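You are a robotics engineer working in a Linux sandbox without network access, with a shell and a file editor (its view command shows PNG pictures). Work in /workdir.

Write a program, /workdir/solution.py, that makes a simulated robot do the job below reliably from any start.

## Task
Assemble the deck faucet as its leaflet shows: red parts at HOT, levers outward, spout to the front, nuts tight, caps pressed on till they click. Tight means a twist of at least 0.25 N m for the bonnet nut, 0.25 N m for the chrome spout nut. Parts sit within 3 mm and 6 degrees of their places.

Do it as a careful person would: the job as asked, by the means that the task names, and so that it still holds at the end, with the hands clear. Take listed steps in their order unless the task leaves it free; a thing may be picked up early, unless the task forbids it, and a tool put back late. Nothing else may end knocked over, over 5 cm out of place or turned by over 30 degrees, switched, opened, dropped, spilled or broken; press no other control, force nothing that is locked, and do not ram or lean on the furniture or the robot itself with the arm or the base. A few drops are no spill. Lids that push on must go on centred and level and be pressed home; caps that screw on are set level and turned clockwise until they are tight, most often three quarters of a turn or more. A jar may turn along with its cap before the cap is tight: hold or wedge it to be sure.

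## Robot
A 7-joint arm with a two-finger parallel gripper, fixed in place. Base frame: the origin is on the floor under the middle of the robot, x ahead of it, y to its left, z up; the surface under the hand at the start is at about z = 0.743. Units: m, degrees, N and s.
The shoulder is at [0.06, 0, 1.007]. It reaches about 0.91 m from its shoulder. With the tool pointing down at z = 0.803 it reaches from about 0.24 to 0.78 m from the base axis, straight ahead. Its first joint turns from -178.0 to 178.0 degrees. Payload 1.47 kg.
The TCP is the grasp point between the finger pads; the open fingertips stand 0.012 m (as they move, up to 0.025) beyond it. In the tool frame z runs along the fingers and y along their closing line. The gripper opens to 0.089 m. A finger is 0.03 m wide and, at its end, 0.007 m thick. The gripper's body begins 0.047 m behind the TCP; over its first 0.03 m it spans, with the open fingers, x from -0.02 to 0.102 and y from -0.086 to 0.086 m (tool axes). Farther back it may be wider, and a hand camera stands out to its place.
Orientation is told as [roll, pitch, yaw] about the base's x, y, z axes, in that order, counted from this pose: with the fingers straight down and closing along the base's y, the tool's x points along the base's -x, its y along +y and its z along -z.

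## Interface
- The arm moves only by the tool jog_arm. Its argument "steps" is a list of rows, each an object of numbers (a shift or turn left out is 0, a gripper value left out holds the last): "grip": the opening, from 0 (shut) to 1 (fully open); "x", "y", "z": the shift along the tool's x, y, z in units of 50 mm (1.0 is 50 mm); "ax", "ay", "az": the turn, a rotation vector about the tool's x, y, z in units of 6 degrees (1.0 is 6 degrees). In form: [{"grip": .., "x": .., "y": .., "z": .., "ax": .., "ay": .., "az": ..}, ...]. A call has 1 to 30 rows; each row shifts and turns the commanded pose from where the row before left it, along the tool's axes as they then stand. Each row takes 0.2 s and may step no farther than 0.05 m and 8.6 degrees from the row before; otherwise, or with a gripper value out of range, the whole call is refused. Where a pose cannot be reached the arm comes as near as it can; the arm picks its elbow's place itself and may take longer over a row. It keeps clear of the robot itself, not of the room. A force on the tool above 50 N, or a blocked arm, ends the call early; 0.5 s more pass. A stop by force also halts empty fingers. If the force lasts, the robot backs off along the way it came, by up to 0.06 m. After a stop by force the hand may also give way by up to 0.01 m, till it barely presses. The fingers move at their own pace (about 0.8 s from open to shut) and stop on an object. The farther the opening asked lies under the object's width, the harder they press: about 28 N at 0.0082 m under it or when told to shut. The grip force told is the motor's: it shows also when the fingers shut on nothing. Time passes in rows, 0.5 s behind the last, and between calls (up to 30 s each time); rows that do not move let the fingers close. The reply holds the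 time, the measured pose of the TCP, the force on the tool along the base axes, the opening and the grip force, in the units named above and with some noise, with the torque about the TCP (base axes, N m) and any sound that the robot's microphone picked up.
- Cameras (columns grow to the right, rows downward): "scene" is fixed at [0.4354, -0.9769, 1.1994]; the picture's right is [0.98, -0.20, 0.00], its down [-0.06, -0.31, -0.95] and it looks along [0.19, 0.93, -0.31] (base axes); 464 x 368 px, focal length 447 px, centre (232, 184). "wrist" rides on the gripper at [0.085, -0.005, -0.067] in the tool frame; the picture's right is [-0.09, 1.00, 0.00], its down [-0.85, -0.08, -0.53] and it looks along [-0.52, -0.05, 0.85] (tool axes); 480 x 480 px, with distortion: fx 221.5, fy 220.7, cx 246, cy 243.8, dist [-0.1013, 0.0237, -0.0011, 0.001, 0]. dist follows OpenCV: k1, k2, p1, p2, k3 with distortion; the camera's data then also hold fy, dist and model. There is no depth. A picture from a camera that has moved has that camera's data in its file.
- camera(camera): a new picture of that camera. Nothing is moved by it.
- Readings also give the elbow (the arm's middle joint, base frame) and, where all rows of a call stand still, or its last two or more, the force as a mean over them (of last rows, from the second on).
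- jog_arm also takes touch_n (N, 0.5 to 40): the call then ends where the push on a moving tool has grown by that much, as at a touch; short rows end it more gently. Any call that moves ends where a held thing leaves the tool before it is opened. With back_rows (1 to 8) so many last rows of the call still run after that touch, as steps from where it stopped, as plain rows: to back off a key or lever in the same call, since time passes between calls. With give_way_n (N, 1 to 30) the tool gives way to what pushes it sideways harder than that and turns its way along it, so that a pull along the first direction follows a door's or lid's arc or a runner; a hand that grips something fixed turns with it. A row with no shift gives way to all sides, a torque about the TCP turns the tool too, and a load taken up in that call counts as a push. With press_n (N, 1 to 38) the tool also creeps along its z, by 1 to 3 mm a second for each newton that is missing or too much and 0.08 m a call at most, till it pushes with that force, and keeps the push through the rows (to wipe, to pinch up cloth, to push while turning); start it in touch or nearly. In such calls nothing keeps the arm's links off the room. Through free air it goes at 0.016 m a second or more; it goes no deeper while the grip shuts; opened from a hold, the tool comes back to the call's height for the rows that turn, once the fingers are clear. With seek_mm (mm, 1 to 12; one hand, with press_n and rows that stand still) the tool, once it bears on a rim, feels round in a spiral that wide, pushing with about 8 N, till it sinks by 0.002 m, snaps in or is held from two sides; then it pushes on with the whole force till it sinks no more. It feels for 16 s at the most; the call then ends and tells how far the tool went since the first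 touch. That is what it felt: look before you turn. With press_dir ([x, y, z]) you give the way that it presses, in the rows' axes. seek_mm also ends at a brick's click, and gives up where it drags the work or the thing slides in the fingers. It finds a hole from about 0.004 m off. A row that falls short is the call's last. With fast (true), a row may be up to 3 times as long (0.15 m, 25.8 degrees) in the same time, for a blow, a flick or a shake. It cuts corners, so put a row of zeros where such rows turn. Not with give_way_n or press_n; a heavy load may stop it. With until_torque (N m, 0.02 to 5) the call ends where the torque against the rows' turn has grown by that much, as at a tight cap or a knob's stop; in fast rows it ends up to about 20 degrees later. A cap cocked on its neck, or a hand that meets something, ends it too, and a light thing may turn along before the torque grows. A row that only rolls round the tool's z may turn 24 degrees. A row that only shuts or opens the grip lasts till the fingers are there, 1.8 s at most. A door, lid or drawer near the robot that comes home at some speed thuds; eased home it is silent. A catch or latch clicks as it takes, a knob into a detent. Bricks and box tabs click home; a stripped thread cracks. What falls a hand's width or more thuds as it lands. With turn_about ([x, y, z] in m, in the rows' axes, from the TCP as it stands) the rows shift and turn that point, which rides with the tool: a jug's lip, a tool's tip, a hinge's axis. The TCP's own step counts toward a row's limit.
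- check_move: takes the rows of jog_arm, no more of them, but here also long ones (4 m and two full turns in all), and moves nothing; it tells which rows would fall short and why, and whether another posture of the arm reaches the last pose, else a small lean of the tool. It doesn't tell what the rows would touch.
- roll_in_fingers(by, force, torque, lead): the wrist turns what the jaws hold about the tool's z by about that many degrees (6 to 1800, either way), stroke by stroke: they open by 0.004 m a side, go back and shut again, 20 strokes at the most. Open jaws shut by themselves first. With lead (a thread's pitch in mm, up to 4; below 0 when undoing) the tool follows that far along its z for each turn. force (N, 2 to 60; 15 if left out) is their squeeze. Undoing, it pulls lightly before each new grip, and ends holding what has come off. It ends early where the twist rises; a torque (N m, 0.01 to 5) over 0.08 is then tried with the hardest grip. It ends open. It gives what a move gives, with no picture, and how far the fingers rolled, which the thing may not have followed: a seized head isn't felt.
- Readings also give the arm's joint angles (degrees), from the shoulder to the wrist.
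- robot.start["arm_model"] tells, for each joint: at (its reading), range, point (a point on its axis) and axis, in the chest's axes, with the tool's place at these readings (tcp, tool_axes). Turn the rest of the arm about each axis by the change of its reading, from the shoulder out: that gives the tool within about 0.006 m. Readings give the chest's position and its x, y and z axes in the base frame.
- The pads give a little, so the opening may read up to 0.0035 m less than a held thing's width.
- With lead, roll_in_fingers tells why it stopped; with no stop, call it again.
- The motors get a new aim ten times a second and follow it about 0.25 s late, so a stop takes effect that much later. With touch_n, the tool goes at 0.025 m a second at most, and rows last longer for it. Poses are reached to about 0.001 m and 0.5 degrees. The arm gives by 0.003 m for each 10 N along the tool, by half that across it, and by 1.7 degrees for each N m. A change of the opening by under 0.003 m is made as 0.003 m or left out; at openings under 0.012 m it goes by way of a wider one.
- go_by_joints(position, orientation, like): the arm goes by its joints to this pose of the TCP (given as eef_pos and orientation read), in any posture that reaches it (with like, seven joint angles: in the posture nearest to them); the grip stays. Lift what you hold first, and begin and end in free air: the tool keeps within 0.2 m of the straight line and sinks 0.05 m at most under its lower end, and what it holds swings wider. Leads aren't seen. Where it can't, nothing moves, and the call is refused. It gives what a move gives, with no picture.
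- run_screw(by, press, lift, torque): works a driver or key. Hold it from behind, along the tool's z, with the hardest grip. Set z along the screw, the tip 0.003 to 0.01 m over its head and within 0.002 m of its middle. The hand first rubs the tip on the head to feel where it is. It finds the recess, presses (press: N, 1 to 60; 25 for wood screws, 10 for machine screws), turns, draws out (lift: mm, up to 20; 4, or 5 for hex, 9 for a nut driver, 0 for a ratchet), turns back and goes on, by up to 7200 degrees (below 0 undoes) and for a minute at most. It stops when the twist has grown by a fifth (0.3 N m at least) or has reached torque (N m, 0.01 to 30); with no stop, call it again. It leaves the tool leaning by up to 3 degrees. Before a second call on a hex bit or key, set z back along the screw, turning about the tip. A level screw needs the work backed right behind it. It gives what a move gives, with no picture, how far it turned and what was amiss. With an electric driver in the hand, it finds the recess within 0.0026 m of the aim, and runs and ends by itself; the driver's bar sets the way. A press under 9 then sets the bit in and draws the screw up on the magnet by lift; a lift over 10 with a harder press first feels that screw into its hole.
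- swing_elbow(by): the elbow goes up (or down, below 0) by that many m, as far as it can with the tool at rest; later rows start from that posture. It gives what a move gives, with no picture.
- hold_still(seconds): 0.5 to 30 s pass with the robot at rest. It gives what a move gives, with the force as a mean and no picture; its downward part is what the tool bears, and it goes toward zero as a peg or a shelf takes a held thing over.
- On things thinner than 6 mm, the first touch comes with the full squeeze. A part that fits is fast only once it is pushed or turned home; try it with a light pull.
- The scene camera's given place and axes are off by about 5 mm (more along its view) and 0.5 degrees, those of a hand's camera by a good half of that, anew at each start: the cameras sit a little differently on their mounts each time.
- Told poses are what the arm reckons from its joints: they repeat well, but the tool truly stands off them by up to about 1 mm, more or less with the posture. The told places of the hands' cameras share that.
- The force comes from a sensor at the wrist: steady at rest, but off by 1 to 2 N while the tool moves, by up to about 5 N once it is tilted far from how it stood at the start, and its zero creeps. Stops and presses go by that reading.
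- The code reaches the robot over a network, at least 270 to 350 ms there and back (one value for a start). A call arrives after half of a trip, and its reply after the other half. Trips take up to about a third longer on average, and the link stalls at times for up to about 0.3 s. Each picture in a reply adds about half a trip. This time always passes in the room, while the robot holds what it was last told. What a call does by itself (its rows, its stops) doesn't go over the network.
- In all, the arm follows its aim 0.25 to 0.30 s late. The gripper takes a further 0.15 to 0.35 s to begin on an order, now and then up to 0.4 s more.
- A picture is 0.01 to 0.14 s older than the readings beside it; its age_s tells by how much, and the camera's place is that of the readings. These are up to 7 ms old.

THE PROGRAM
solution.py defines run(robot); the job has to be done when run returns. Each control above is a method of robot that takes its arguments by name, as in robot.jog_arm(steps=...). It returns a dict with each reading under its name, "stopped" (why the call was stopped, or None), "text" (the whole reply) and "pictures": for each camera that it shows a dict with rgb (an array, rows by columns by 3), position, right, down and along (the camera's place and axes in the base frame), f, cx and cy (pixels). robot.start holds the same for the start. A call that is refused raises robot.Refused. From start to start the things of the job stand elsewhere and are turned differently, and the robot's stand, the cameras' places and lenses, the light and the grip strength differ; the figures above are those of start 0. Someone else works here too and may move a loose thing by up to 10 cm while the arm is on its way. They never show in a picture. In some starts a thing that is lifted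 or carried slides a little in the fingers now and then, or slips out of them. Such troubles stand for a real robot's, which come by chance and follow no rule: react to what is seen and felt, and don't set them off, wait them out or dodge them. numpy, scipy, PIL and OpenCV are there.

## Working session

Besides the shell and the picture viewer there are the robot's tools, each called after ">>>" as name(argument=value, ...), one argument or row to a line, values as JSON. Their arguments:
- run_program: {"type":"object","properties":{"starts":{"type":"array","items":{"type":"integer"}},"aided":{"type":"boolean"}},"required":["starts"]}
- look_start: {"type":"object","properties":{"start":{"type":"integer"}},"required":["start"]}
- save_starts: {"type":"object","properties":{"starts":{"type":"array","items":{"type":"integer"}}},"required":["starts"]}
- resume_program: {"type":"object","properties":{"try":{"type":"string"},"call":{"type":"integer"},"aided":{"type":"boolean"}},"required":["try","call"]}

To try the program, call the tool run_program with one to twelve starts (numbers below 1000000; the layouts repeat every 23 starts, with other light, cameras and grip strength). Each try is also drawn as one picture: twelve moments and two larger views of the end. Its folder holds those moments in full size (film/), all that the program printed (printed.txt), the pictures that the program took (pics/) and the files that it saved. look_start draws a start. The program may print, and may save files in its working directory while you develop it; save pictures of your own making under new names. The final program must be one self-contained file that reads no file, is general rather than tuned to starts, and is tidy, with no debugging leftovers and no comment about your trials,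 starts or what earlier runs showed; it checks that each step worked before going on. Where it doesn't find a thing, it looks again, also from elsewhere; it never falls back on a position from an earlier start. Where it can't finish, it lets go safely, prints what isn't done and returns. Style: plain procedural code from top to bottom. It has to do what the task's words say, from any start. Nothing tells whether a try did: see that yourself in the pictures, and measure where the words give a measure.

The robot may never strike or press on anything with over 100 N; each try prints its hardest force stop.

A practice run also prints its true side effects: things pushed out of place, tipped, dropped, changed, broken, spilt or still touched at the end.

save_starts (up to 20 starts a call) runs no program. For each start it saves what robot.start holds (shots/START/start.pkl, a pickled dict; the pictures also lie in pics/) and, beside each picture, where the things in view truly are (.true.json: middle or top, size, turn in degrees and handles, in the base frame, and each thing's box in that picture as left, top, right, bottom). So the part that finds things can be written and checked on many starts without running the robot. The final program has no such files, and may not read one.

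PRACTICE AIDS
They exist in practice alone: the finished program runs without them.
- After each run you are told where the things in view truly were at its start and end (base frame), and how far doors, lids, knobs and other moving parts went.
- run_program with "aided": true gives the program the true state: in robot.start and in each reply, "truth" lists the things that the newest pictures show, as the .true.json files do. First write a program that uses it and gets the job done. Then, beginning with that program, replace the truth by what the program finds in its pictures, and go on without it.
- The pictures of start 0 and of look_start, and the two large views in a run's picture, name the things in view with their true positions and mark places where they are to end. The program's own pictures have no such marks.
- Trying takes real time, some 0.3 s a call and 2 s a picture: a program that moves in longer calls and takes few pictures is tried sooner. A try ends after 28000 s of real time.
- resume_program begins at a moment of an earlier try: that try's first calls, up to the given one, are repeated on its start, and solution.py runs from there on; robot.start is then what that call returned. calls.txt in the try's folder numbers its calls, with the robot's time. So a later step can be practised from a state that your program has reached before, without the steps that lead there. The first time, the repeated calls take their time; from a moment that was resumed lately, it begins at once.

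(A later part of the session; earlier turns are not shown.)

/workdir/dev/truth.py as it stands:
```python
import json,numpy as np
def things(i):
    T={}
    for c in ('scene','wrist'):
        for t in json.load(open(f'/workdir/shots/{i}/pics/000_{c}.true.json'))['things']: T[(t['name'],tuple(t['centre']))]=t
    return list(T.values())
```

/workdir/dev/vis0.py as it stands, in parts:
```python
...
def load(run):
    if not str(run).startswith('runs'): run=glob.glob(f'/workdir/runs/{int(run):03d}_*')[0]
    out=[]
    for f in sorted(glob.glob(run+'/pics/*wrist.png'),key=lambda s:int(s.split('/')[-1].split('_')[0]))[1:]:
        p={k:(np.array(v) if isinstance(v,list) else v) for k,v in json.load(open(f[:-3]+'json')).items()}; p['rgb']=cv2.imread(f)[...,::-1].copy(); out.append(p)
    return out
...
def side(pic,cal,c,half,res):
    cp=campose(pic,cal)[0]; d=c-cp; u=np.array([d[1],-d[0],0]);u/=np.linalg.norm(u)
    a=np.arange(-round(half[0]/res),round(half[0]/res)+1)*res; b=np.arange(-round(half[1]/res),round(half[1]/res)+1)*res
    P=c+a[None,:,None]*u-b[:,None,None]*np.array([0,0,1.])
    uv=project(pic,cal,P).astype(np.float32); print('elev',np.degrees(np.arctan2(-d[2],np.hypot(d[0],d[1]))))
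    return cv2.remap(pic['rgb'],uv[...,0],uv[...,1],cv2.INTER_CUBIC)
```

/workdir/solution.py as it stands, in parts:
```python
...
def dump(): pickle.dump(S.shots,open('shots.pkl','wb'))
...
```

View /workdir/tmp/s.png

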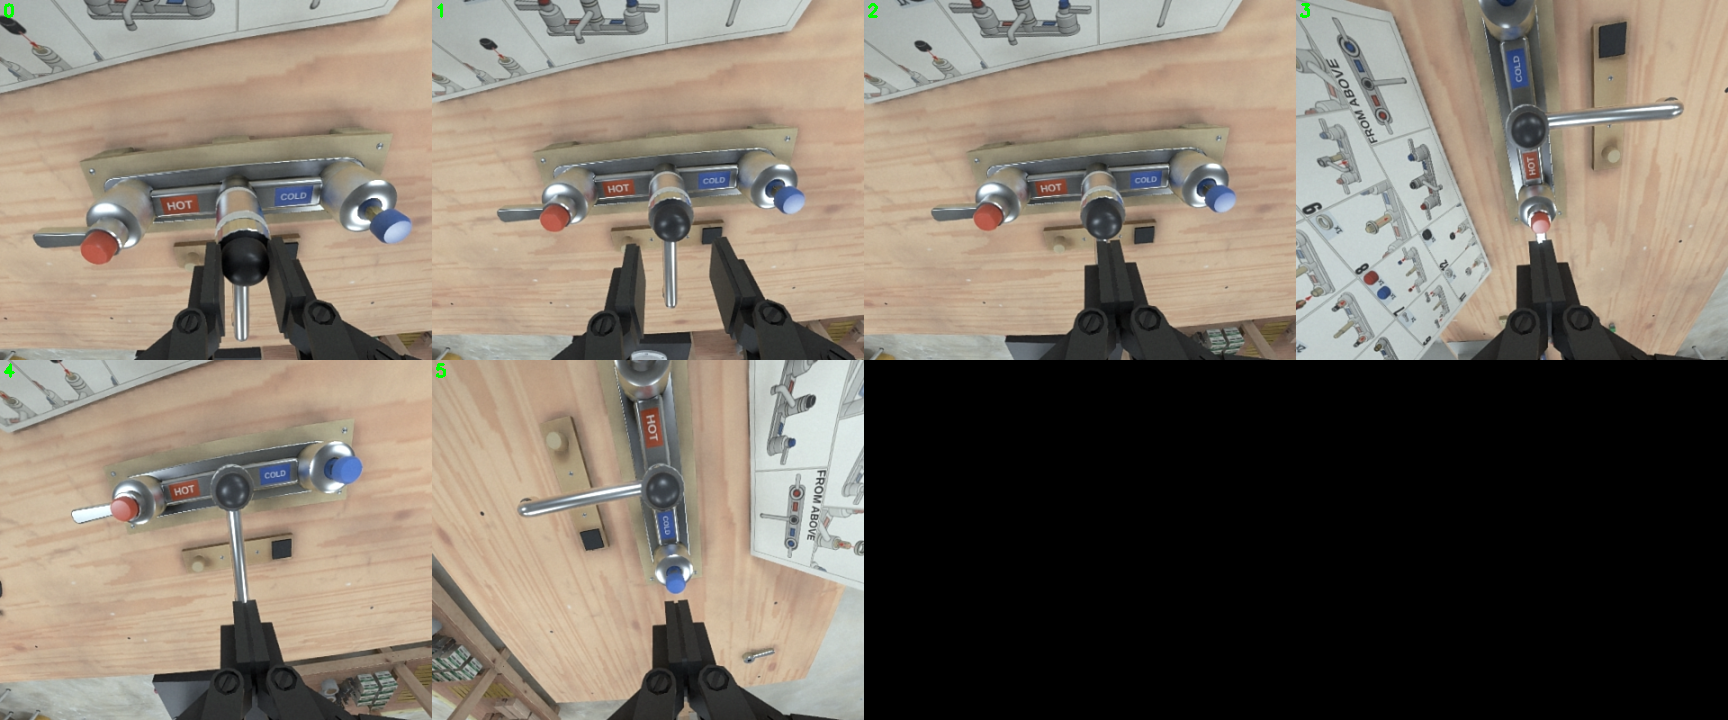

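```bash
cd /workdir; cat > tmp/a.py <<'EOF'
import sys; sys.path.insert(0,'dev')
from truth import *
import pickle
u=lambda a:np.array([np.cos(np.radians(a)),np.sin(np.radians(a))])
for i in range(23):
    T=things(i); sp=[t for t in T if 'swing' in t['name']][0]; s=sp['size'][1]/0.167
    y=sp['yaw']; post=np.array(sp['centre'][:2])+0.1204*u(y)-0.003*u(y+90)
    sh=np.array([0.06,0])
    P=[post+0.1*s*u(y+90),post,post-0.1*s*u(y+90)]
    st=pickle.load(open(f'shots/{i}/start.pkl','rb'))
    pic=st['pictures']['wrist']; sc=st['pictures']['scene']
    print(i,'s%.2f'%s,'yaw',y,'post',post.round(2),'r',[round(np.linalg.norm(p-sh),2).item() for p in P],'az',round(np.degrees(np.arctan2(*(post-sh)[::-1]))),'start',np.round(st['eef_pos'],2),round(st['orientation'][2]),'f',round(pic['f']),'scene',np.round(sc['position'],2),'n',len(T))
print(st['arm_model'])
EOF
python3 tmp/a.py; cat dev/plot_layouts.py | head -40
```

```text
0 s1.00 yaw 5.0 post [ 0.67 -0.04] r [0.6, 0.61, 0.63] az -4 start [ 0.35 -0.31  1.12] 0 f 222 scene [ 0.44 -0.98  1.2 ] n 16
1 s0.96 yaw -15.0 post [ 0.63 -0.23] r [0.61, 0.61, 0.63] az -22 start [ 0.36 -0.29  1.09] 0 f 181 scene [-0.31 -1.13  1.49] n 16
2 s1.09 yaw -171.0 post [ 0.64 -0.02] r [0.61, 0.58, 0.57] az -2 start [ 0.32 -0.19  1.14] 0 f 230 scene [ 1.2  -0.77  1.3 ] n 16
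3 s1.07 yaw -8.0 post [ 0.63 -0.17] r [0.59, 0.6, 0.62] az -16 start [0.39 0.02 1.09] 0 f 209 scene [0.32 0.82 1.19] n 16
4 s0.95 yaw 1.0 post [ 0.67 -0.08] r [0.61, 0.62, 0.64] az -8 start [ 0.38 -0.27  1.17] 0 f 196 scene [-0.16 -1.2   1.15] n 16
5 s1.01 yaw -16.0 post [ 0.64 -0.2 ] r [0.61, 0.61, 0.62] az -19 start [0.37 0.12 1.13] 0 f 215 scene [0.31 1.07 1.39] n 16
6 s1.01 yaw 13.0 post [0.67 0.07] r [0.61, 0.61, 0.63] az 7 start [0.39 0.03 1.17] 0 f 197 scene [ 0.3  -1.19  1.39] n 16
7 s0.99 yaw 6.0 post [ 0.65 -0.03] r [0.59, 0.59, 0.62] az -3 start [0.33 0.32 1.14] 0 f 196 scene [ 0.03 -1.1   1.47] n 16
8 s0.99 yaw -11.0 post [ 0.64 -0.21] r [0.61, 0.62, 0.64] az -20 start [ 0.42 -0.22  1.17] 0 f 201 scene [ 0.19 -0.95  1.24] n 16
9 s0.98 yaw -19.0 post [ 0.6  -0.25] r [0.59, 0.6, 0.61] az -24 start [ 0.25 -0.37  1.18] 0 f 200 scene [ 0.03 -0.96  1.3 ] n 16
10 s1.07 yaw 2.0 post [ 0.65 -0.07] r [0.59, 0.6, 0.62] az -7 start [ 0.35 -0.21  1.14] 0 f 175 scene [ 0.   -0.82  1.28] n 16
11 s1.01 yaw -3.0 post [ 0.68 -0.13] r [0.62, 0.63, 0.66] az -12 start [0.3  0.11 1.16] 0 f 192 scene [-0.03 -0.79  1.33] n 16
12 s1.06 yaw -31.0 post [ 0.53 -0.4 ] r [0.61, 0.62, 0.65] az -41 start [ 0.39 -0.    1.18] 0 f 182 scene [0.49 0.57 1.18] n 16
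13 s1.04 yaw -3.0 post [ 0.62 -0.15] r [0.57, 0.58, 0.61] az -14 start [ 0.47 -0.05  1.1 ] 0 f 223 scene [0.27 0.73 1.31] n 16
14 s0.93 yaw -36.0 post [ 0.5  -0.48] r [0.63, 0.65, 0.67] az -48 start [ 0.39 -0.2   1.09] 0 f 191 scene [0.33 0.54 1.16] n 16
15 s0.98 yaw 12.0 post [0.68 0.02] r [0.61, 0.62, 0.64] az 2 start [ 0.46 -0.2   1.16] 0 f 192 scene [-0.03  0.68  1.25] n 16
16 s1.02 yaw -7.0 post [ 0.64 -0.15] r [0.59, 0.6, 0.62] az -14 start [0.38 0.09 1.11] 0 f 254 scene [ 0.19 -0.96  1.31] n 16
17 s1.07 yaw 3.0 post [ 0.67 -0.03] r [0.61, 0.61, 0.63] az -3 start [0.34 0.25 1.12] 0 f 226 scene [-0.11 -1.04  1.18] n 16
18 s0.93 yaw 8.0 post [0.66 0.12] r [0.63, 0.61, 0.61] az 12 start [0.44 0.03 1.15] 0 f 201 scene [ 0.06 -0.71  1.18] n 16
19 s1.05 yaw -5.0 post [ 0.66 -0.08] r [0.61, 0.6, 0.62] az -7 start [0.38 0.08 1.11] 0 f 210 scene [ 0.   -1.18  1.29] n 16
20 s1.04 yaw -6.0 post [ 0.64 -0.14] r [0.59, 0.6, 0.62] az -14 start [ 0.39 -0.    1.09] 0 f 224 scene [ 0.04 -0.85  1.36] n 16
21 s0.99 yaw -18.0 post [ 0.63 -0.22] r [0.61, 0.61, 0.62] az -21 start [ 0.39 -0.02  1.1 ] 0 f 230 scene [ 0.02 -1.01  1.12] n 16
22 s0.99 yaw -6.0 post [ 0.65 -0.15] r [0.6, 0.61, 0.63] az -14 start [0.37 0.1  1.08] 0 f 183 scene [-0.07  0.98  1.45] n 16
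{'at': [72.44, -39.59, -37.48, 124.01, -22.76, 89.35, -137.43], 'range': [[-175.0, 175.0], [-116.0, 118.0], [-175.0, 175.0], [-3.0, 181.0], [-175.0, 175.0], [-95.0, 178.0], [-175.0, 175.0]], 'point': [[0.06, 0.0, 0.0], [0.06, 0.0, 0.0], [0.0037, -0.178, 0.2258], [0.0438, -0.1571, 0.2523], [0.3185, 0.051, 0.3197], [0.3185, 0.051, 0.3197], [0.3748, 0.1021, 0.2227]], 'axis': [[0.0, 0.0, 1.0], [-0.9534, 0.3017, 0.0], [-0.1923, -0.6076, 0.7706], [-0.6151, 0.6865, 0.3878], [0.7414, 0.6709, -0.0119], [-0.671, 0.7415, 0.0011], [-0.0012, 0.0005, -1.0]], 'slides': [False, False, False, False, False, False, False], 'tcp': [0.3746, 0.1021, 0.0729], 'tool_axes': [[-1.0, 0.0074, 0.0012], [0.0074, 1.0, 0.0005], [-0.0012, 0.0005, -1.0]]}
import sys; sys.path.insert(0,'dev')
from truth import *
import cv2
col={'rubber':(0,0,0),'red val':(0,0,255),'blue val':(255,0,0),'chrome valve':(150,150,150),'faucet lever':(0,150,0),'white':(200,200,0),'swing':(100,100,100),'bonnet':(0,180,220),'red ind':(120,120,255),'blue ind':(255,150,150),'chrome spout':(200,0,200),'black':(60,60,60)}
W=np.full((4*330,6*330,3),255,np.uint8)
for i in range(23):
    T=things(i)
    sp=[t for t in T if t['name']=='swing spout'][0]
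    a=np.radians(sp['yaw']);R=np.array([[np.cos(a),np.sin(a)],[-np.sin(a),np.cos(a)]])
    im=np.full((330,330,3),255,np.uint8)
    k=310
    def px(p):
        q=R@(np.array(p[:2])-sp['centre'][:2]); return (165-q[1]*k,140-q[0]*k)
    for t in T:
        c=[v for n,v in col.items() if t['name'].startswith(n)][0]
        if t['size'][0]==t['size'][1]: cv2.circle(im,tuple(int(v*16) for v in px(t['centre'])),int(t['size'][0]/2*k*16),c,-1,cv2.LINE_AA,4)
        else:
            b=cv2.boxPoints((px(t['centre']),(t['size'][1]*k,t['size'][0]*k),-(t['yaw']-sp['yaw']))); cv2.fillPoly(im,[np.int32(b*16)],c,cv2.LINE_AA,4)
    cv2.circle(im,tuple(int(v) for v in px([0.06,0])),4,(0,0,0),1)
    cv2.circle(im,tuple(int(v) for v in px([0.06,0])),int(0.71*k),(0,0,0),1)
    cv2.putText(im,str(i),(5,20),0,0.6,(0,0,0));cv2.rectangle(im,(0,0),(329,329),(0,0,0))
    W[330*(i//6):330*(i//6+1),330*(i%6):330*(i%6+1)]=im
cv2.imwrite('tmp/a.png',W)
```

```bash
cd /workdir; python3 dev/plot_layouts.py
```

```text
(no output)
```

View /workdir/tmp/a.png

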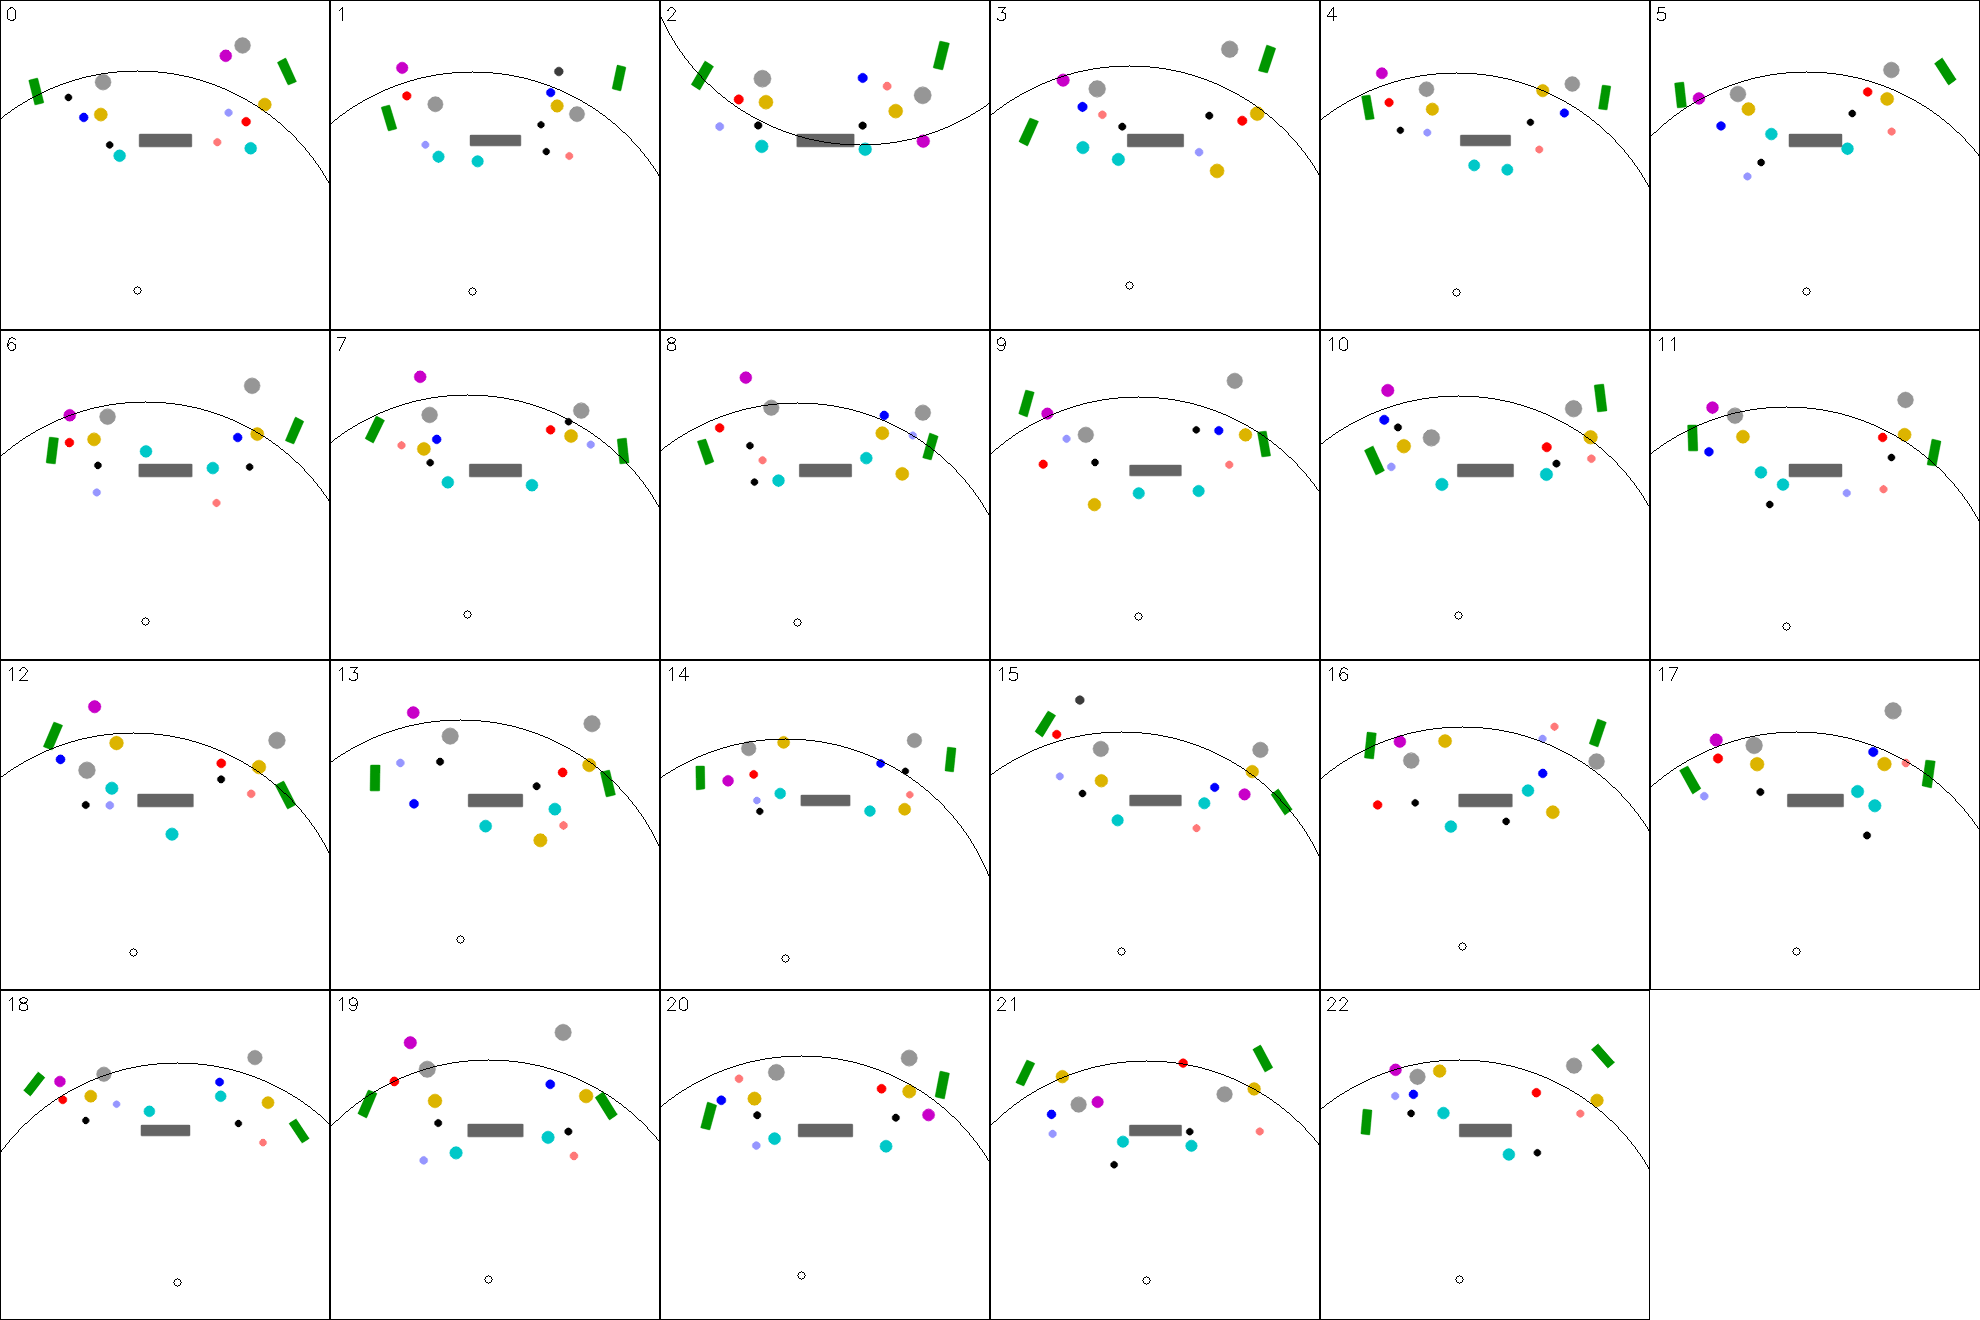

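```bash
cd /workdir; mkdir -p src; cat > src/a_head.py <<'EOF'
"""Assemble the deck faucet. Lengths are in m and angles in degrees unless a name says otherwise."""
from types import SimpleNamespace

import cv2
import numpy as np
from scipy.optimize import least_squares, minimize
from scipy.spatial.transform import Rotation

MM = 0.001
UP = np.array([0.0, 0.0, 1.0])
FULL_OPENING = 0.0887
STILL = {"x": 0.0}
READING_ZERO = np.diag([-1.0, 1.0, -1.0])

arm = SimpleNamespace()     # the robot, its last reply, its measured and its commanded pose
world = SimpleNamespace()   # what has been found out about the camera, the table and the things


class Failed(Exception):
    """A step did not work."""
EOF
cat > src/b_move0.py <<'EOF'


def heading(angle):
    return np.array([np.cos(np.radians(angle)), np.sin(np.radians(angle)), 0.0])


def bearing(vector):
    return np.degrees(np.arctan2(vector[1], vector[0]))


def wrap(angle, period=360):
    return (angle + period / 2) % period - period / 2


def azimuth(point):
    return bearing(point[:2] - arm.shoulder[:2])


def radius(point):
    return np.linalg.norm(point[:2] - arm.shoulder[:2])


def polar(angle, distance, z):
    return np.r_[(arm.shoulder + distance * heading(angle))[:2], z]


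def tool_axes(yaw, lean):
    """The camera is on the side that yaw points to, and the fingers lean out to that side."""
    c, s = np.cos(np.radians(lean)), np.sin(np.radians(lean))
    return np.c_[c * heading(yaw) + s * UP, heading(yaw - 90), s * heading(yaw) - c * UP]


def note(reply):
    arm.reply = reply
    arm.at = np.array(reply["eef_pos"])
    arm.axes = Rotation.from_euler("xyz", reply["orientation"], degrees=True).as_matrix() @ READING_ZERO
    return reply


def trust_reading(share=1.0):
    """Rows count from the commanded pose, which is not told: draw its estimate to the measured one."""
    arm.aim = arm.aim + share * (arm.at - arm.aim)
    turn = Rotation.from_matrix(arm.aim_axes.T @ arm.axes).as_rotvec()
    arm.aim_axes = arm.aim_axes @ Rotation.from_rotvec(share * turn).as_matrix()


def rows_to(pose, step):
    shift = pose[:3] - arm.aim
    turn = Rotation.from_matrix(arm.aim_axes.T @ tool_axes(*pose[3:])).as_rotvec()
    count = int(max(np.linalg.norm(shift) / step, np.degrees(np.linalg.norm(turn)) / 8.4)) + 1
    rows = []
    for _ in range(count):
        values = np.r_[shift @ arm.aim_axes / 0.05, np.degrees(turn) / 6] / count
        rows.append(dict(zip(("x", "y", "z", "ax", "ay", "az"), values.tolist())))
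        arm.aim_axes = arm.aim_axes @ Rotation.from_rotvec(turn / count).as_matrix()
    arm.aim = pose[:3].copy()
    return rows


def jog(rows, **options):
    for first in range(0, len(rows), 30):
        if note(arm.robot.jog_arm(steps=rows[first:first + 30], **options))["stopped"]:
            break
    return arm.reply["stopped"]


def move(*poses, step=0.048, opening=None, **options):
    rows = [row for pose in poses for row in rows_to(pose, step)]
    if opening is not None:
        rows[0]["grip"] = min(1.0, opening / FULL_OPENING)
    stopped = jog(rows + [STILL], **options)
    arm.pose = poses[-1].copy()
    trust_reading(1.0 if stopped or np.linalg.norm(arm.at - arm.aim) > 1.5 * MM else 0.25)
    return stopped


def go_by_joints(pose):
    angles = Rotation.from_matrix(tool_axes(*pose[3:]) @ READING_ZERO).as_euler("xyz", degrees=True)
    posture = [float(azimuth(pose)), -10, 0, 90, 0, 80, float(wrap(azimuth(pose) - pose[3]))]
    note(arm.robot.go_by_joints(position=pose[:3].tolist(), orientation=angles.tolist(), like=posture))
    arm.pose = pose.copy()
    trust_reading()


def begin(robot):
    arm.robot = robot
    note(robot.start)
    arm.shoulder = np.array(robot.start["chest position"]) + [0.06, 0, 0]
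    arm.aim, arm.aim_axes = arm.at, arm.axes
EOF
cat src/a_head.py src/b_move0.py > solution.py; cat >> solution.py <<'EOF'
import pickle,time
def run(robot):
    begin(robot); shots=[]
    def snap(tag,cam='wrist'):
        c=robot.camera(camera=cam); shots.append(dict(tag=tag,pic=c['pictures'][cam],p=arm.at,R=arm.axes,r={k:v for k,v in arm.reply.items() if k!='pictures'},truth=c.get('truth')))
    az0=azimuth(np.array([t for t in robot.start['truth'] if 'swing' in t['name']][0]['centre']))
    go_by_joints(np.r_[polar(30,0.42,1.12),30,18]); move(arm.pose); snap('first')
    for a in (0,-30):
        move(np.r_[polar(a,0.42,1.12),a,18]); snap('first')
    for a in az0+np.array([-44,-22,0,22,44]):
        move(np.r_[polar(a,0.58,1.10),a,12]); snap('survey')
    for a,y,l in ((15,90,25),(15,120,0),(0,0,-5),(-15,-120,0),(-15,-90,25)):
        move(np.r_[polar(az0+a,0.48,1.11),az0+a+y,l]); snap('cal')
    snap('scene','scene')
    pickle.dump(shots,open('shots.pkl','wb'))
EOF
```

```text
(no output)
```

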